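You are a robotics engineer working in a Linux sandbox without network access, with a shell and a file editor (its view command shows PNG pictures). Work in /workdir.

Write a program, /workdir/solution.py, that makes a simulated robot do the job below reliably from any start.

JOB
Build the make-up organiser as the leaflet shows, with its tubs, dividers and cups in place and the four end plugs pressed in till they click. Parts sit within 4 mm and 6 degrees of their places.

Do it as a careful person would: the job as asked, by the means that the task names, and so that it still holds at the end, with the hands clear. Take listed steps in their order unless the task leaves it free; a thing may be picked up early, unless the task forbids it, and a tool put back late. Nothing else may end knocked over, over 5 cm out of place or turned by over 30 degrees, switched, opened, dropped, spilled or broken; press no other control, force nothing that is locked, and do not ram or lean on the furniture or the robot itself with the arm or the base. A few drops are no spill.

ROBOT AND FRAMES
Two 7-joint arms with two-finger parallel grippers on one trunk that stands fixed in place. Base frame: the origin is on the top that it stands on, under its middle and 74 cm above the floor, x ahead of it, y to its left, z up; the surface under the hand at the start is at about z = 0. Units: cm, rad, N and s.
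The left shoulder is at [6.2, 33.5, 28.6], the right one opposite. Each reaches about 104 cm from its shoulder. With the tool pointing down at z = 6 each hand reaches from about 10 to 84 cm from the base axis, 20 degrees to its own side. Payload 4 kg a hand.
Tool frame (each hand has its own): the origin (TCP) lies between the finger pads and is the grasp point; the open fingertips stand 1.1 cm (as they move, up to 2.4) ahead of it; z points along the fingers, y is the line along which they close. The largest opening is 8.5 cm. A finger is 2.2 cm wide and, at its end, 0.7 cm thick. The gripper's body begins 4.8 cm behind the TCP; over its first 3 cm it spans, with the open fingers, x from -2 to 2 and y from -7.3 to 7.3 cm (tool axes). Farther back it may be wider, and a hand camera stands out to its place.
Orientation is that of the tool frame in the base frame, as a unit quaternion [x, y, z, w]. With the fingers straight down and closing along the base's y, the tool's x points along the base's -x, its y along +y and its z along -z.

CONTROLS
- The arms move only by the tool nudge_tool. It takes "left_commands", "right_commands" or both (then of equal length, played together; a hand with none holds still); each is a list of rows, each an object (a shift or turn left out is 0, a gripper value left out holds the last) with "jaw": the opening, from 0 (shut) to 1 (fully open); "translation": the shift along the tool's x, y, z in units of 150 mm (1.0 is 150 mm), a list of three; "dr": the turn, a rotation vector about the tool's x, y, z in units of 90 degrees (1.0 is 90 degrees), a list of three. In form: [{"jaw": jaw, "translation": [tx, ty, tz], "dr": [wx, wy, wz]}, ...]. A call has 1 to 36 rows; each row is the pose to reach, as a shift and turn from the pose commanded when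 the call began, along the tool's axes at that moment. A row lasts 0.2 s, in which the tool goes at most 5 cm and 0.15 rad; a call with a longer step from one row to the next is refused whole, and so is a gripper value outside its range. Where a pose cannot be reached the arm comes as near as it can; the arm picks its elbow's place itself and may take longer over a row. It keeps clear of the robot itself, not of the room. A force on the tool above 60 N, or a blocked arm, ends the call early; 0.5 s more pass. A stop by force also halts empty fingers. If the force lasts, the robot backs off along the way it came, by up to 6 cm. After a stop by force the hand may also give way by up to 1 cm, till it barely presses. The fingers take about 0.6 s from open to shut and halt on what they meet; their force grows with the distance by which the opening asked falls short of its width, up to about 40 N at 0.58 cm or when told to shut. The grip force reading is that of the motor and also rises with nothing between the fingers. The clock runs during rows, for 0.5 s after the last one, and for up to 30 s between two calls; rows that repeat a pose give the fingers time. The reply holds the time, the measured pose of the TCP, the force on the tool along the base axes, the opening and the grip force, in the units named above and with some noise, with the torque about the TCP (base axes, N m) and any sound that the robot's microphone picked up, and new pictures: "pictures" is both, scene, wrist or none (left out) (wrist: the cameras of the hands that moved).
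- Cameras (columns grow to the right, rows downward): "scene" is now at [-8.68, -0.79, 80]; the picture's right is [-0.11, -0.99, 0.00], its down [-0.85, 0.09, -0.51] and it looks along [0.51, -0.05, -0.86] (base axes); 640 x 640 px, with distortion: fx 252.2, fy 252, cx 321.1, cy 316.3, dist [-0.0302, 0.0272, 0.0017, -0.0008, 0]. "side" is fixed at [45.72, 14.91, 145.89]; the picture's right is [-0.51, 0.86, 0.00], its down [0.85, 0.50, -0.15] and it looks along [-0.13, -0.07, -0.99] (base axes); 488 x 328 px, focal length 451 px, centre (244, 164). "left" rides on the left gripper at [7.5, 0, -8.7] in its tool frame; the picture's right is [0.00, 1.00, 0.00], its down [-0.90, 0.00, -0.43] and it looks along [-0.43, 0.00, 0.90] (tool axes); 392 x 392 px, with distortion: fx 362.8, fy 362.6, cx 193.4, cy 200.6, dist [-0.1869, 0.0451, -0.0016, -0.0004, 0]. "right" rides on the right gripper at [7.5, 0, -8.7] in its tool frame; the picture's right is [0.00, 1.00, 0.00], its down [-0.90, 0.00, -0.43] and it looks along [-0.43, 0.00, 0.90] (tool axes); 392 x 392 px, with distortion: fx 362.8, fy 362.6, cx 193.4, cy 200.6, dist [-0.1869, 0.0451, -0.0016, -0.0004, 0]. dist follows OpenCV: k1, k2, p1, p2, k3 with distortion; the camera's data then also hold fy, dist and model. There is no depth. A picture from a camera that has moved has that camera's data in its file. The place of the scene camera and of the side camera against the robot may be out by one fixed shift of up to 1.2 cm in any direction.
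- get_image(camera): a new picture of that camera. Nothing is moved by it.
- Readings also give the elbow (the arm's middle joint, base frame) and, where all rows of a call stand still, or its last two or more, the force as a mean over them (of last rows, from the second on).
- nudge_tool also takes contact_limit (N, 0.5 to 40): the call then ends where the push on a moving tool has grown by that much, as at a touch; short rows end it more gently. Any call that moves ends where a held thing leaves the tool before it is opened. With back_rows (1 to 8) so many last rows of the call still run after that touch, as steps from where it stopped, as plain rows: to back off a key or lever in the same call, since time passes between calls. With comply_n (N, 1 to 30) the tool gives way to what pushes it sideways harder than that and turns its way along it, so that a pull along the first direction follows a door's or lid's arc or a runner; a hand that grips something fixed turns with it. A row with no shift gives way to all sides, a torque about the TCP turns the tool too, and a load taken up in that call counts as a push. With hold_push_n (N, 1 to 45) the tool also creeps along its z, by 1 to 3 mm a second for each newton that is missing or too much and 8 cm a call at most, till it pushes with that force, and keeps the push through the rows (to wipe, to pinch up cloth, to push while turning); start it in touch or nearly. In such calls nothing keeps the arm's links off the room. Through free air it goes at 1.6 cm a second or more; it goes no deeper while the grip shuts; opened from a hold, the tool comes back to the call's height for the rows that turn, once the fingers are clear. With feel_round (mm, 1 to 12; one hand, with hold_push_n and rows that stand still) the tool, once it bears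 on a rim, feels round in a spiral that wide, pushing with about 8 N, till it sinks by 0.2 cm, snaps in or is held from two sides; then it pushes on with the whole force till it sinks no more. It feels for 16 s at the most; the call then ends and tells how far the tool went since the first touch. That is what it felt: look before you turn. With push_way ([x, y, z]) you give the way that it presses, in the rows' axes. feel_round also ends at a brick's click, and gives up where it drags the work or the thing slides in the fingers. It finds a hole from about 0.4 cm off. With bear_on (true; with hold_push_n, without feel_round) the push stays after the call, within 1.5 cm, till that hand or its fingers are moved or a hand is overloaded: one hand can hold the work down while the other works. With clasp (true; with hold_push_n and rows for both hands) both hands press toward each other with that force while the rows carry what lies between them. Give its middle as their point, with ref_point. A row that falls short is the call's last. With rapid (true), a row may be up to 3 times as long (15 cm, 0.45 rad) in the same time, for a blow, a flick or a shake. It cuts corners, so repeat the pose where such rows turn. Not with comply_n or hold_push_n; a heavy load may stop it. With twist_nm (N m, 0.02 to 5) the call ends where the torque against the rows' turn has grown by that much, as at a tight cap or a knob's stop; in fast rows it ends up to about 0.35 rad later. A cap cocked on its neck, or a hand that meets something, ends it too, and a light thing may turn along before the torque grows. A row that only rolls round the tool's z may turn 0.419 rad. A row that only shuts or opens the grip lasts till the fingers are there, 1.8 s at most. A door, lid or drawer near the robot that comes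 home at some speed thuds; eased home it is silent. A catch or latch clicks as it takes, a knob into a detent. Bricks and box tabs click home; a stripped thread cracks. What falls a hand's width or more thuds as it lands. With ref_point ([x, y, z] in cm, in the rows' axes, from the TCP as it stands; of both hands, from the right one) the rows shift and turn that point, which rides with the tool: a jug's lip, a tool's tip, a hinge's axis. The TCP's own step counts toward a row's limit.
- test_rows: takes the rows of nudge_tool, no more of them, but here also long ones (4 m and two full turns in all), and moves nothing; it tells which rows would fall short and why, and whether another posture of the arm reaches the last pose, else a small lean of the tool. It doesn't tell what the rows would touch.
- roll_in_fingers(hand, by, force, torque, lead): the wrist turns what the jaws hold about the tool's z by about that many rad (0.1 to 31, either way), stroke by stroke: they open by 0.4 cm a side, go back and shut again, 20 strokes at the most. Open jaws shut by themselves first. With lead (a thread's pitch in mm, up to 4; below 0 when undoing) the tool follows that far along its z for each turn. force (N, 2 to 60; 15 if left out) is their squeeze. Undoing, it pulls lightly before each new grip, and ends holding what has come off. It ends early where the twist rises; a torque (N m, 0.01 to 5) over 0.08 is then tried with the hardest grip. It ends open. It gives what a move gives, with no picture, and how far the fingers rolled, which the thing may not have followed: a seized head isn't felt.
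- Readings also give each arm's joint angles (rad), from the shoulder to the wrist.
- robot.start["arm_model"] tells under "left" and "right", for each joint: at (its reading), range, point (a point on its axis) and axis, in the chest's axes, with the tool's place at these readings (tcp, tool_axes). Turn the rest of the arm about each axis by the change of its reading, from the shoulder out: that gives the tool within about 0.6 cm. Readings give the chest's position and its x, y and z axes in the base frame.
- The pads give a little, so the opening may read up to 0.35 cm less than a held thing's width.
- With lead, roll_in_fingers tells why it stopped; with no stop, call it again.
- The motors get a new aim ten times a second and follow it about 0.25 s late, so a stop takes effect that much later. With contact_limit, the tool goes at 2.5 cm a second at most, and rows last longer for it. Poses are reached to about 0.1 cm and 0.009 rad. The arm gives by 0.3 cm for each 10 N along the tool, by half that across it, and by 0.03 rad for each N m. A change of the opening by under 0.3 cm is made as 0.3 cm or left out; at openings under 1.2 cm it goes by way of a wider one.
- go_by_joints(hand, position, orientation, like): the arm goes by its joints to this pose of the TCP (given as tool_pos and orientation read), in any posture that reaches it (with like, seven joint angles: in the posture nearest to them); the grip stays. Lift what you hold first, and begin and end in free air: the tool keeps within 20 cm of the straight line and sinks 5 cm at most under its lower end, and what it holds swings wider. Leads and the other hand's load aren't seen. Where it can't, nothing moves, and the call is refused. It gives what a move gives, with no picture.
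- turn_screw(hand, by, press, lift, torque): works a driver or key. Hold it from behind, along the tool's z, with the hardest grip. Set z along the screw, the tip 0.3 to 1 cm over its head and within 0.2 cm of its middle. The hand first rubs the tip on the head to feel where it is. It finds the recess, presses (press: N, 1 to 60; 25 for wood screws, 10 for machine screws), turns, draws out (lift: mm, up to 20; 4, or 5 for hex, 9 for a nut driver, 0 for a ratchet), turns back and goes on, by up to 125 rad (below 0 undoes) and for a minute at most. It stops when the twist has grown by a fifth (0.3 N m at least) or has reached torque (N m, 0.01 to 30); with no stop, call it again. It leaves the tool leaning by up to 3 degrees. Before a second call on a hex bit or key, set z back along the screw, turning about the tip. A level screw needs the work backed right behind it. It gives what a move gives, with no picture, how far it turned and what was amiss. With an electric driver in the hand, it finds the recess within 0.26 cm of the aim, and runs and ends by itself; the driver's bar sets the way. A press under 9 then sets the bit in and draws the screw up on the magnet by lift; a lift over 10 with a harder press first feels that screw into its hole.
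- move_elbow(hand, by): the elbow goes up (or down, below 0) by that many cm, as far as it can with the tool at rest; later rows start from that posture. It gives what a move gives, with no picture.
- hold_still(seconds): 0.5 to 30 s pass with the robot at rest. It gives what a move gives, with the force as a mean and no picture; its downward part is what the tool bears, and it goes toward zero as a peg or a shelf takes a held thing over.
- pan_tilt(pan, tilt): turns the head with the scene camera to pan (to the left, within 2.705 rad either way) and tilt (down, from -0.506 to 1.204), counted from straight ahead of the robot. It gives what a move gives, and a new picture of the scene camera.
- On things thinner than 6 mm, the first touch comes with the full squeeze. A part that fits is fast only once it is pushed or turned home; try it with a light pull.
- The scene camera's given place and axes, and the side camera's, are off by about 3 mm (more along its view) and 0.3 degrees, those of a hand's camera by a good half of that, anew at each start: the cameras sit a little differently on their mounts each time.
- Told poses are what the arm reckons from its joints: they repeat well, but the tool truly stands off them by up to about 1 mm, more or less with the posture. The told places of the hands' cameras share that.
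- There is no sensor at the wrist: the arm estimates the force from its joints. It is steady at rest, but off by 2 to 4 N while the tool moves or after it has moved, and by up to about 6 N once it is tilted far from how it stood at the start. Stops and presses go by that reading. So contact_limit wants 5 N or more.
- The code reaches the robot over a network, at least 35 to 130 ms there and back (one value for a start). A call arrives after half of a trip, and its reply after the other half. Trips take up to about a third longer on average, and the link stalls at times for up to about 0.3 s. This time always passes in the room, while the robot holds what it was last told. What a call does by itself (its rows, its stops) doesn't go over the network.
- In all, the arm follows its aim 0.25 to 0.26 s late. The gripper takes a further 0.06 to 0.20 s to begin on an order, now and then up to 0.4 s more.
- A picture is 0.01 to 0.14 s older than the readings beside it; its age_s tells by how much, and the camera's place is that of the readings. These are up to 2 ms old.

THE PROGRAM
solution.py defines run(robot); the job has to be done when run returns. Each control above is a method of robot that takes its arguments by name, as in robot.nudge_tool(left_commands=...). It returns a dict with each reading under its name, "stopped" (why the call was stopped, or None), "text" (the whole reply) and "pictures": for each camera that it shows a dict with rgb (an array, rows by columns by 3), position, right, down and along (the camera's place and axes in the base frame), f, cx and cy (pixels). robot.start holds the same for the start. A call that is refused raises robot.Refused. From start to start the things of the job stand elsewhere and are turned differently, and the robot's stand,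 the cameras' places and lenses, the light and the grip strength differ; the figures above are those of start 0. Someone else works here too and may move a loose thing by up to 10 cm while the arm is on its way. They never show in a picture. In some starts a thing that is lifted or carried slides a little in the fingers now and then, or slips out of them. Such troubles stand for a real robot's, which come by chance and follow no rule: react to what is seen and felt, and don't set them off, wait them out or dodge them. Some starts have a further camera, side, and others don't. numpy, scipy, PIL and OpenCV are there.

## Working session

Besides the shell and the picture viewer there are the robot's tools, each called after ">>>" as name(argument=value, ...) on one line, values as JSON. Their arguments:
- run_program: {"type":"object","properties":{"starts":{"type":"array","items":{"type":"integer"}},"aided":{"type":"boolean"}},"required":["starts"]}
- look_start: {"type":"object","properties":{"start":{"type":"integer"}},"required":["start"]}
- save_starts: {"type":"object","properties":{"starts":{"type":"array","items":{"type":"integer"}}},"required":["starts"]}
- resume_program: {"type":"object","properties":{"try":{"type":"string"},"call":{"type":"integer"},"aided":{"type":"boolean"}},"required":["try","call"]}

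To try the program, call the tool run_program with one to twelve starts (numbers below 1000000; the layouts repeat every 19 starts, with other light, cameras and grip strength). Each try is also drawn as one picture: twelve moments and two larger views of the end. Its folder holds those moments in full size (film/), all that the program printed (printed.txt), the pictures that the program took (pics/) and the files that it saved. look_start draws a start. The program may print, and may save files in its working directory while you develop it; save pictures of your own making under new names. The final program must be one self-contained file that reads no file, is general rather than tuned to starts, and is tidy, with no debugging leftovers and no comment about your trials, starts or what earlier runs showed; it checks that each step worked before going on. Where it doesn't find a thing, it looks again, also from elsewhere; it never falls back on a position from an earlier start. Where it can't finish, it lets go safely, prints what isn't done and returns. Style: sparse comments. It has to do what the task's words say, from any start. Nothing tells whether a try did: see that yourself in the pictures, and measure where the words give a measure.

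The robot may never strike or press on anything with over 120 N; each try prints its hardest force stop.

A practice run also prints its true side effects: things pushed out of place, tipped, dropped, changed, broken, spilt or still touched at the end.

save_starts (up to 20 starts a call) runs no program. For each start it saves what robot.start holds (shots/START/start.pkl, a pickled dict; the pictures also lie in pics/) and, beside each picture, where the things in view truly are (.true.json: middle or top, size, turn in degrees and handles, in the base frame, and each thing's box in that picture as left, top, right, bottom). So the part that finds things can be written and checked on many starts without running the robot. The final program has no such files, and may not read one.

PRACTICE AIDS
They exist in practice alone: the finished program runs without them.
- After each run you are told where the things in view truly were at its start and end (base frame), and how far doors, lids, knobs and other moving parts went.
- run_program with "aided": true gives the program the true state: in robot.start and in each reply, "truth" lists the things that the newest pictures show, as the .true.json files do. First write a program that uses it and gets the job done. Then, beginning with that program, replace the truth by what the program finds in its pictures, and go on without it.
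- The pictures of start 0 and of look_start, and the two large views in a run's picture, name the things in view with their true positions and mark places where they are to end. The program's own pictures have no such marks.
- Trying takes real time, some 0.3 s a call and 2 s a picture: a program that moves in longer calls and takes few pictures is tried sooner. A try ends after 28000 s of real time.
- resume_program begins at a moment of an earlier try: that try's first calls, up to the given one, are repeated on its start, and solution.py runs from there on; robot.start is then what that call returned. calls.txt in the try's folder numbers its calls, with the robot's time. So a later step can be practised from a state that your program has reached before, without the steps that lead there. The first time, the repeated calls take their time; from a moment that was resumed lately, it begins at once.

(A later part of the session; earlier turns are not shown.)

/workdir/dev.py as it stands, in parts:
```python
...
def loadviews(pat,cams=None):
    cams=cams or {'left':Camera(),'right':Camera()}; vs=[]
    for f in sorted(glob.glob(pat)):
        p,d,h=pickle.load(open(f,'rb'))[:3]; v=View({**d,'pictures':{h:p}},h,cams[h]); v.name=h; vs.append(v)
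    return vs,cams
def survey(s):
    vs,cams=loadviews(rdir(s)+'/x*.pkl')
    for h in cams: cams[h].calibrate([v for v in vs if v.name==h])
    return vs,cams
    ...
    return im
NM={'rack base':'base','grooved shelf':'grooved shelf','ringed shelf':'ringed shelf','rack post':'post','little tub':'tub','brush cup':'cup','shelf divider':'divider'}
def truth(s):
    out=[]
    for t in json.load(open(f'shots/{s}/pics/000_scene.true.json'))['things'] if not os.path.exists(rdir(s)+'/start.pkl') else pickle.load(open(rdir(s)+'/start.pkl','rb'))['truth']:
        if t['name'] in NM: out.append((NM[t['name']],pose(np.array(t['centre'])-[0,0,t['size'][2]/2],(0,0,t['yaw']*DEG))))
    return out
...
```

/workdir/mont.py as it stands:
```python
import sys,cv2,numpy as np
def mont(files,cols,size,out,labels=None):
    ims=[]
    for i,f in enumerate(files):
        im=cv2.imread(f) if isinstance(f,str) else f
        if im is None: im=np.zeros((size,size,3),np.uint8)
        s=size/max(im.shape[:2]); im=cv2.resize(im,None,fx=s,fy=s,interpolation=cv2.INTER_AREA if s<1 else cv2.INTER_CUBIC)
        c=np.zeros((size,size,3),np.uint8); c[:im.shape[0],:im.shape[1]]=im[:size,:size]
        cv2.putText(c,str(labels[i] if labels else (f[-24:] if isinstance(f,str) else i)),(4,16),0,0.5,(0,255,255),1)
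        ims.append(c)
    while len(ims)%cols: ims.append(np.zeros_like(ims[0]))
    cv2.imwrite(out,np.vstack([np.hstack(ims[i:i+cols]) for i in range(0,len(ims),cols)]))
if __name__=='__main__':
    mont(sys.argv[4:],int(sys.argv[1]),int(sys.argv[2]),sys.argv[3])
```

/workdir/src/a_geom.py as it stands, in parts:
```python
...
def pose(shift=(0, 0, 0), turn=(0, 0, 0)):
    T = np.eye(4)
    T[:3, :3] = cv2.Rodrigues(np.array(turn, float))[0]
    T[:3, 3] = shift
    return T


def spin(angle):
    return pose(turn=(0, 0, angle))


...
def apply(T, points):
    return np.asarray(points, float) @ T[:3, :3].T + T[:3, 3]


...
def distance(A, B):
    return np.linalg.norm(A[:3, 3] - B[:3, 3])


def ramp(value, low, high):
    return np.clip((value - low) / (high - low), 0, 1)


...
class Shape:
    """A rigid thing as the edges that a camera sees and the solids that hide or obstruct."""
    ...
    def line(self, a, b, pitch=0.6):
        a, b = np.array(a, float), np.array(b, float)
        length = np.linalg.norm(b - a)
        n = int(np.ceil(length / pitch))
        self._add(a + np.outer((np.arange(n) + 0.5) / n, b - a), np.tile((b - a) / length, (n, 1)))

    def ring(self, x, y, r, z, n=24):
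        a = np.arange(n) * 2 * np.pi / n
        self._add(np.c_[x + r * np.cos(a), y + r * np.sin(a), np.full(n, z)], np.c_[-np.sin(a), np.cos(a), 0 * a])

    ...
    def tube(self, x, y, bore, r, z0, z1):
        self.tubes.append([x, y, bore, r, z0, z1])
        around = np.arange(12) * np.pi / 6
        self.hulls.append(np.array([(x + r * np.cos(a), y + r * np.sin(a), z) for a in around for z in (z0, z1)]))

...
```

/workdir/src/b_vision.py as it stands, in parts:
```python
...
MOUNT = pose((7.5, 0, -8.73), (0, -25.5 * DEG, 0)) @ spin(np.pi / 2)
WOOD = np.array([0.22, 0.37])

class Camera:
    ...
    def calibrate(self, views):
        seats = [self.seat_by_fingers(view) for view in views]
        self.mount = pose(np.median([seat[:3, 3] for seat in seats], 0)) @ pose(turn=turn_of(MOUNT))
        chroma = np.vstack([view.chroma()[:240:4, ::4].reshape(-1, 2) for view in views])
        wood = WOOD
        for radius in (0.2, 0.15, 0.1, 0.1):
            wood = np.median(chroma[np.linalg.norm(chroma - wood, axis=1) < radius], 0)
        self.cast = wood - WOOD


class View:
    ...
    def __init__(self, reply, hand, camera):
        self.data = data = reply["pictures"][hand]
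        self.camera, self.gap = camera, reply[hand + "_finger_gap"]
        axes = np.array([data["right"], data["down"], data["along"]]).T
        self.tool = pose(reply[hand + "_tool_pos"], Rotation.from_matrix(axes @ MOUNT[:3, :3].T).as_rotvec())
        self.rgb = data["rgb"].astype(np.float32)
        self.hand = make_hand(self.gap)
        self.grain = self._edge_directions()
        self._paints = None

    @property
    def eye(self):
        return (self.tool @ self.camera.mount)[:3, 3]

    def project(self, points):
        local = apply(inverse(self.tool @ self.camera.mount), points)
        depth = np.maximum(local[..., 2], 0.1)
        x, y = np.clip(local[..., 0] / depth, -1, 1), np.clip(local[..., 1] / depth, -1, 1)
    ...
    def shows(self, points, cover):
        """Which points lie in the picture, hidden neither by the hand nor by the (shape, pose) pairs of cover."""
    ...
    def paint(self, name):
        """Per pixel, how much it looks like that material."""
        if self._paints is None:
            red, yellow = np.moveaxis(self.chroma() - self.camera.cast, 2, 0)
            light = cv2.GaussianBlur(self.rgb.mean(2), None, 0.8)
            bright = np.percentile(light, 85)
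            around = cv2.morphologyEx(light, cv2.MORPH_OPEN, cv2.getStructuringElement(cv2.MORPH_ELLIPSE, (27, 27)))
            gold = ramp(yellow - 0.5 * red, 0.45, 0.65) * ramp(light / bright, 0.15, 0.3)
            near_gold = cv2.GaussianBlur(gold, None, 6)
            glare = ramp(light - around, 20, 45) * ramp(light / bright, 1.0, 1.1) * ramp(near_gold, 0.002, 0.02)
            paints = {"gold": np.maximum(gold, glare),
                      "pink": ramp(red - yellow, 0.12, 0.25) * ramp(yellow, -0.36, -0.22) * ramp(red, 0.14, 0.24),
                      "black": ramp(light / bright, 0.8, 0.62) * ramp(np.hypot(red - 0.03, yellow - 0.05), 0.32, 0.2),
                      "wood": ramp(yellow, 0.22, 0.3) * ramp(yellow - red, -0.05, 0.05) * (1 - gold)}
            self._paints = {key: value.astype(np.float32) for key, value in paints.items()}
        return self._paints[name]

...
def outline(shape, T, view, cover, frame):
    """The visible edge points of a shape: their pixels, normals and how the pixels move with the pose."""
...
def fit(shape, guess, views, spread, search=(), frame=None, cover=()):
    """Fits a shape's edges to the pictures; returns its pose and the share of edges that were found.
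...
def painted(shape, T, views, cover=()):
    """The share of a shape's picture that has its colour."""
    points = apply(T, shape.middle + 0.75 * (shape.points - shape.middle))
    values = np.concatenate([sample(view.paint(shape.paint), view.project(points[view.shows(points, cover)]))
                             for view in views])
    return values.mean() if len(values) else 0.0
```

View /workdir/v/a.png

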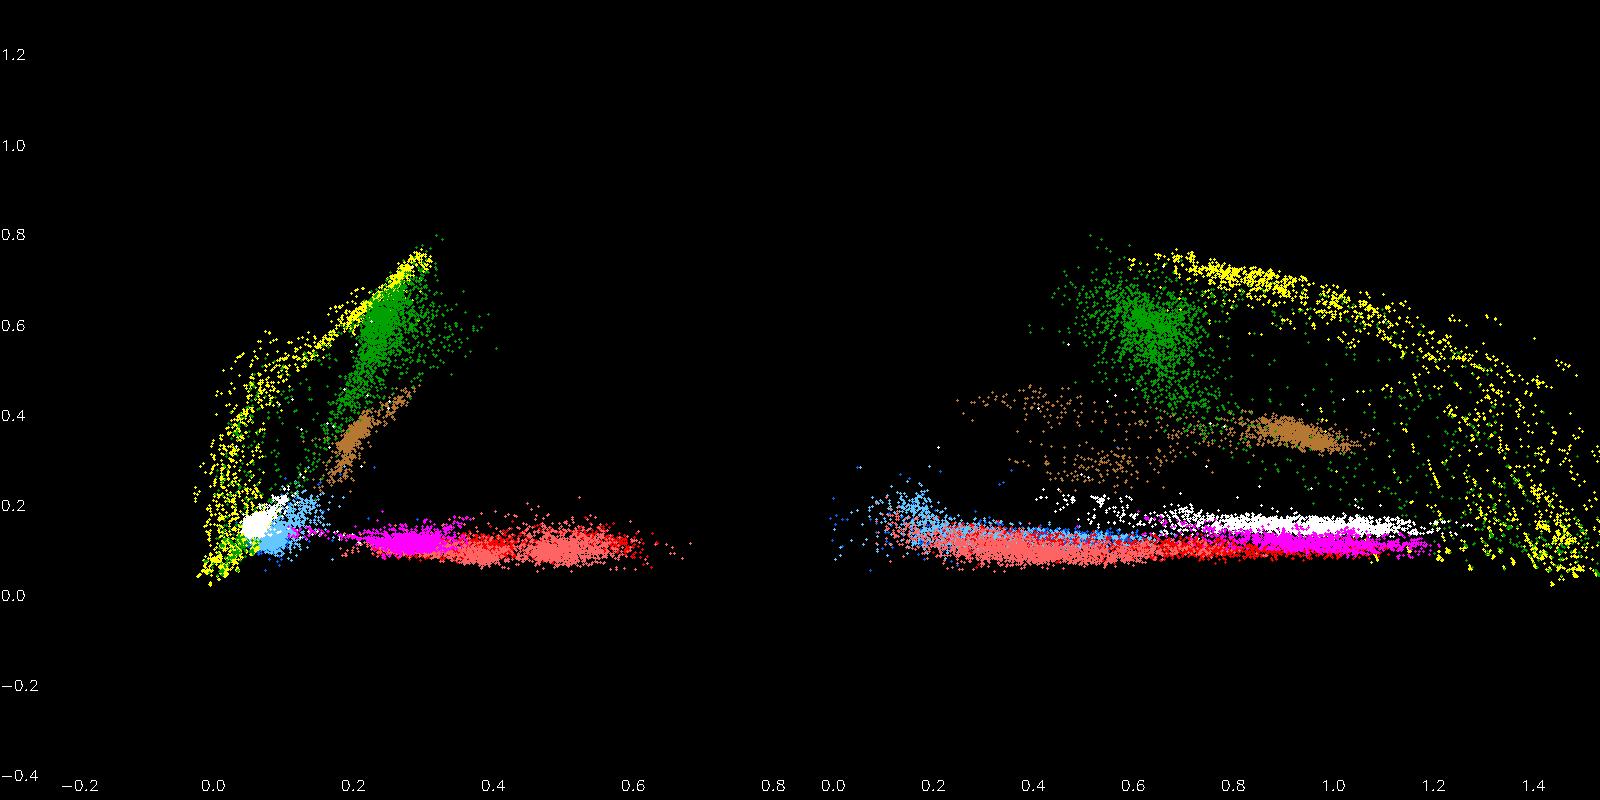

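```bash
cd /workdir; python3 - <<'EOF'
s=open('src/b_vision.py').read()
s=s.replace("WOOD = np.array([0.22, 0.37])","WOOD = np.array([0.15, 0.25])")
a=s.index("            gold = ramp(yellow"); b=s.index("            self._paints = {key")
s=s[:a]+'''            gold = ramp(yellow - red, 0.15, 0.23) * ramp(light / bright, 0.15, 0.3)
            glare = ramp(light - around, 20, 45) * ramp(light / bright, 1.05, 1.15) * ramp(red, 0.1, 0.05)
            paints = {"gold": np.maximum(gold, glare),
                      "pink": ramp(red - 0.7 * yellow, 0.07, 0.15) * ramp(yellow, -0.2, -0.1),
                      "black": ramp(light / bright, 0.72, 0.56) * ramp(np.hypot(red - 0.02, yellow - 0.02), 0.2, 0.14),
                      "wood": ramp(yellow, 0.15, 0.2) * (1 - gold)}
'''+s[b:]
s=s.replace("for radius in (0.2, 0.15, 0.1, 0.1):","for radius in (0.16, 0.12, 0.08, 0.08):")
s+='''

# ---------------------------------------------------------------- finding things

CELL = 0.2
TRAY_FLOOR = 0.5


class Plan:
    """A patch of the table as a raster, rows along y and columns along x."""

    def __init__(self, low, high):
        self.low = np.array(low, float)
        self.x, self.y = np.meshgrid(np.arange(low[0], high[0], CELL), np.arange(low[1], high[1], CELL))

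    def cells(self, points):
        return (np.asarray(points)[..., :2] - self.low) / CELL

    def stamp(self, points):
        """The cells under the convex hull of the points."""
        mask = np.zeros(self.x.shape, np.uint8)
        cv2.fillConvexPoly(mask, cv2.convexHull(np.rint(self.cells(points) * 16).astype(np.int32)), 1, shift=4)
        return mask

    def paint(self, views, name, z):
        """The mean of the pictures' paint on the level z; things at that level come out sharp."""
        points = np.dstack([self.x, self.y, np.full_like(self.x, z)])
        total, weight = 0, 0.05
        for view in views:
            pixels = view.project(points).astype(np.float32)
            seen = cv2.remap(view.clear, pixels, None, cv2.INTER_LINEAR)
            total, weight = total + seen * cv2.remap(view.paint(name), pixels, None, cv2.INTER_LINEAR), weight + seen
        return total / weight


def disc(radius):
    size = 2 * int(round(radius / CELL)) + 1
    return cv2.getStructuringElement(cv2.MORPH_ELLIPSE, (size, size))


def resting(kind, turn):
    """The pose of a part so turned, lying on z = 0 with its middle over the origin."""
    T = pose(turn=turn)
    shape = SHAPES[kind]
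    middle = apply(T, shape.middle)
    return pose((-middle[0], -middle[1], -apply(T, np.vstack([shape.corners, shape.points]))[:, 2].min())) @ T


# the ways in which a part can rest: its turn, the level where it shows best, the span and step of headings to try
UPRIGHT, ON_SIDE, ON_HEAD = (0, 0, 0), (0, np.pi / 2, 0), (0, np.pi, 0)
RESTS = {"base": [(UPRIGHT, 0.8, 180, 5)],
         "grooved shelf": [(UPRIGHT, 2.6, 180, 5)],
         "ringed shelf": [(UPRIGHT, 2.6, 180, 5)],
         "tub": [(UPRIGHT, 3.0, 180, 6)],
         "cup": [(UPRIGHT, 4.5, 1, 1)],
         "divider": [(UPRIGHT, 4.2, 180, 3)],
         "post": [(UPRIGHT, 8.5, 1, 1), (ON_SIDE, 0.8, 180, 6)],
         "plug": [(UPRIGHT, 2.3, 1, 1), (ON_SIDE, 1.3, 360, 30), (ON_HEAD, 1.2, 1, 1)]}


def sightings(kind, rest, views, plan, taken, count):
    """Rough poses at which a blot of the part's colour has the part's outline."""
    turn, level, span, step = rest
    shape, T = SHAPES[kind], resting(kind, turn)
    paint = plan.paint(views, shape.paint, level + TRAY_FLOOR / 2).astype(np.float32) * ~taken
    reach = np.linalg.norm(apply(T, shape.corners)[:, :2], axis=1).max() + 1.6
    half = np.ceil(reach / CELL) * CELL
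    small = Plan((-half, -half), (half + CELL / 2, half + CELL / 2))
    headings = np.arange(0, span, step) * DEG
    best, heading = np.full(paint.shape, -1, np.float32), np.zeros(paint.shape)
    for angle in headings:
        inside = small.stamp(apply(spin(angle) @ T, shape.corners))
        around = cv2.dilate(inside, disc(1.2)) - cv2.dilate(inside, disc(0.4))
        merit = cv2.filter2D(paint, -1, inside / inside.sum() - around / around.sum(), borderType=cv2.BORDER_CONSTANT)
        heading[merit > best] = angle
        best = np.maximum(best, merit)
    for _ in range(count):
        cell = np.unravel_index(best.argmax(), best.shape)
        if best[cell] < 0.2:
            return
        x, y = plan.x[cell], plan.y[cell]
        for angle in headings if kind == "plug" else [heading[cell]]:
            yield pose((x, y, TRAY_FLOOR / 2), (0, 0, angle)) @ T
        best[np.hypot(plan.x - x, plan.y - y) < 0.6 * reach] = 0


def facing(views, shape, T, count=4):
    """The views that show most of a part."""
    corners = apply(T, shape.points[::4])
    shown = [(view.shows(corners, ()).mean() - 0.002 * np.linalg.norm(view.eye - T[:3, 3]), i)
             for i, view in enumerate(views)]
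    return [views[i] for share, i in sorted(shown, reverse=True)[:count] if share > 0.25]


def settle(kind, guess, views, cover):
    """Refines a rough pose; returns it with a score for how well edges and colour bear it out."""
    shape = SHAPES[kind]
    views = facing(views, shape, guess)
    if not views:
        return guess, 0.0
    round_about_z = kind in ROUND and abs(guess[2, 2]) > 0.9
    heading = 1e-3 if round_about_z else 0.25 if kind == "plug" else 0.09
    rocking = 0.04 if "shelf" in kind else 0.004
    spread = (0.7, 0.7, 0.3, rocking, rocking, heading)
    T, _ = fit(shape, guess, views, spread, (0, 1, 2) if round_about_z else (0, 1, 5), cover=cover)
    T, support = fit(shape, T, views, (0.2, 0.2, 0.3, rocking, rocking, heading / 3), (0, 1, 2), cover=cover)
    return T, support * min(1, painted(shape, T, views, cover) / 0.7)


ROUND = ("post", "plug", "cup")


def find(kind, count, views, plan, taken, cover):
    """Up to count poses of a kind of part, outside the taken cells."""
    shape, scored = SHAPES[kind], []
    for rest in RESTS[kind]:
        near_cover = lambda T: [(s, P) for s, P in cover if distance(P, T) < 22]
        for guess in sightings(kind, rest, views, plan, taken, count + 2):
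            scored.append(settle(kind, guess, views, near_cover(guess)))
    found = []
    for T, score in sorted(scored, key=lambda item: -item[1]):
        middle = apply(T, shape.middle)
        if all(np.linalg.norm((middle - apply(other, shape.middle))[:2]) > 1.5 for other, _ in found):
            found.append((T, score))
    return found
'''
s=s.replace('''        self._paints = None

    @property''','''        self._paints = None
        self.clear = np.zeros(self.rgb.shape[:2], np.float32)
        self.clear[2:-2, 2:-2] = 1
        for hull in self.hand.hulls[:-1]:
            hull = np.rint(self.project(apply(self.tool, hull))).astype(np.int32)
            cv2.fillConvexPoly(self.clear, cv2.convexHull(hull), 0)
        self.clear = cv2.erode(self.clear, np.ones((9, 9)))

    @property''')
open('src/b_vision.py','w').write(s)
EOF
cat > t1.py <<'EOF'
from dev import *
for s in map(int,sys.argv[1:]):
    vs,cams=survey(s); tr=truth(s); plan=Plan((8,-70),(72,70)); taken=np.zeros(plan.x.shape,bool); print('start',s)
    for kind,n in (('base',1),('grooved shelf',1),('ringed shelf',1),('tub',2),('cup',2),('divider',2),('post',8),('plug',4)):
        t=time.time(); r=find(kind,n,vs,plan,taken,[]); o=''
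        for T,sc in r[:n+2]:
            e=[(distance(T,U),U) for k,U in tr if k==kind]; d,U=min(e,key=lambda x:x[0]) if e else (9,0)
            o+=' %.2f'%sc+(('%s'%(T-U)[:3,3]) if d<1 else '@%s%s'%(T[:3,3].round(1),'' if T[2,2]>.9 else 'L' if T[2,2]>-.5 else 'H'))
        print(' ',kind,'%.1fs'%(time.time()-t),o.replace('  ',' ').replace('0.','.'))
EOF
python3 t1.py 0 7
```

```text
start 0
  base 1.0s  .66[-.07 .01 -.33] .45@[ 45.5 -4.8  .7] .42@[51.5 29.4 .7]
  grooved shelf 1.0s  .63[-.19 -.05 -.01] .54@[ 45.4 -4.7  .4] .43@[31.6 -8.1 -.4]
  ringed shelf 1.0s  .75[-.05 -.04 -.04] .47@[51.4 29.5 .3] .38@[31.5 -8.1 -.3]
  tub 0.5s  .80[-.08 -.07 .12] .74[.31 .07 .04] .10@[ 49.4 -24.6  .4] .09@[49.4 11.2 .1]
  cup 0.3s  .74[-.02 .03 .06] .73[-.08 -.03 .01] .18@[ 27.5 -47.3  .2] .12@[57.4 -2.3 .2]
  divider 0.7s  .61@[ 3.4 -29.6  .5] .61[-.04 .18 -.76] .26@[34.6 16.4 .5] .23@[26.2 16.6 .5]
  post 1.5s  .63[-.04 .05 -.04] .63[-.03 -.03 -.07] .62[-.09 -.02 .07] .61[-.13 .06 .01] .59[-.15 .04 .05] .59[-.  .09 .13] .55[-.02 .06 .28] .47[-.05 -.09 -.13] .23@[2.4 2.5 .8]L .18@[ 37.5 -23.5  1.5]L
  plug 4.3s  .81@[41.8 1.3 .5] .77@[ 36.4 -22.9  .5] .77@[ 27. -26.2  .5] .70@[21.7 21.4 .2] .21@[27.4 22.1 2.2]H .12@[71.2 -6.3 1.6]L
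start 7
  base 0.9s  .70[ .11 -.01 -.1 ] .50@[ 48.1 -31.1  .7] .43@[46. 46.6 .7]
  grooved shelf 0.9s  .62[.07 .01 .02] .59@[ 48. -31.  .2] .43@[33.4 9.5 -.2]
  ringed shelf 0.9s  .80[ .06 .05 -.06] .46@[45.8 46.5 .5] .40@[33.4 9.5 -.2]
  tub 0.4s  .82[ .39 .03 -. ] .78[ .08 -.03 .1 ] .10@[ 44.8 -1.  -.1] .09@[49.9 29.7 .2]
  cup 0.3s  .77[.12 .02 .11] .73[.11 .04 .12] .21@[ 25.9 -33.8  .2] .16@[57.5 13.9 .1]
  divider 0.6s  .55[ .03 -.01 .06] .53@[ 29.8 -15.9  .5] .30@[27.5 36.5 .5] .20@[35.5 36.5 .5]
  post 1.3s  .66[ .04 .02 -. ] .64[ .06 -.03 -.03] .62[ .06 .02 -.03] .60[ .06 -.06 .47] .60[.03 .04 .01] .57[ .05 .07 -.07] .55[ .02 -.02 -.03] .49[ .03 .08 -.06] .35@[36.9 27.6 1.9]L .20@[35.8 2.9 1.2]L
  plug 3.7s  .81@[3.1 3.3 .6] .80@[ 28.4 -12.  .7] .78@[35.8 28.  .6] .38@[7.6 22.4 1.5]L .37@[35.3 -3.  1.1]L .14@[34.1 47. -.3]
```

```bash
cd /workdir; python3 - <<'EOF'
from dev import *
# measure tray and holders in the close-ups of start 0
vs,cams=loadviews('runs/004_start0/x*.pkl')
for h in cams: cams[h].calibrate([v for v in vs if v.name==h and v.gap>8.4][:8])
ims=[]
for i in (20,21,22,36,37,38):
    ims.append((255*(vs[i].rgb[...,::-1]/255)**.8).astype(np.uint8))
mont(ims,3,600,'v/a.png')
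def tri(obs):
    A=[];b=[]
    from scipy.optimize import least_squares
    return least_squares(lambda P:np.concatenate([vs[i].project(P)-uv for i,uv in obs]),[35,10,1]).x
import itertools
for name,mk,g in (('holder',lambda:0,0),):
    for r in (0.85,0.95):
      for ro in (1.1,1.2,1.3):
        sh=Shape(); sh.tube(0,0,r,ro,-.5,0); sh.ring(0,0,r,0,32); sh.ring(0,0,ro,0,32)
        T,s=fit(sh,pose((38.1,10.3,1.5)),vs[20:25],(.6,.6,.6,1e-3,1e-3,1e-3),(0,1,2)); print(r,ro,T[:3,3],s)
sh=Shape(); sh.line((-8,0,0),(8,0,0),.2); sh.box((0,.01),(0,.01),(0,.01))
for z in (.6,.8,1,1.2,1.4):
  for y in (6.2,6.4,6.6):
    T,s=fit(sh,pose((40,y,z)),vs[20:25]+vs[36:39],(.01,.1,.1,1e-3,1e-3,1e-2)); print(T[1:3,3],'%.2f'%s,end=' | ')
  print()
EOF
```

```text
0.85 1.1 [38.35 10.24  1.32] 0.7327516256455118
0.85 1.2 [38.35 10.25  1.31] 0.7544705651155762
0.85 1.3 [38.35 10.24  1.3 ] 0.5753859251744352
0.95 1.1 [38.23 10.24  1.29] 0.6726398454920023
0.95 1.2 [38.35 10.25  1.44] 0.7189164890272074
0.95 1.3 [38.48 10.22  1.29] 0.5604710868575663
[6.19 0.69] 0.51 | [6.39 0.55] 0.85 | [6.63 0.56] 0.86 | 
[6.25 0.8 ] 0.53 | [6.44 0.84] 0.88 | [6.65 0.68] 0.85 | 
[6.21 0.98] 0.51 | [6.46 0.93] 0.88 | [6.6  1.04] 0.76 | 
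[6.22 1.26] 0.52 | [6.48 1.08] 0.86 | [6.57 1.24] 0.64 | 
[6.3  1.37] 0.49 | [6.51 1.22] 0.70 | [6.56 1.43] 0.64 | 
```

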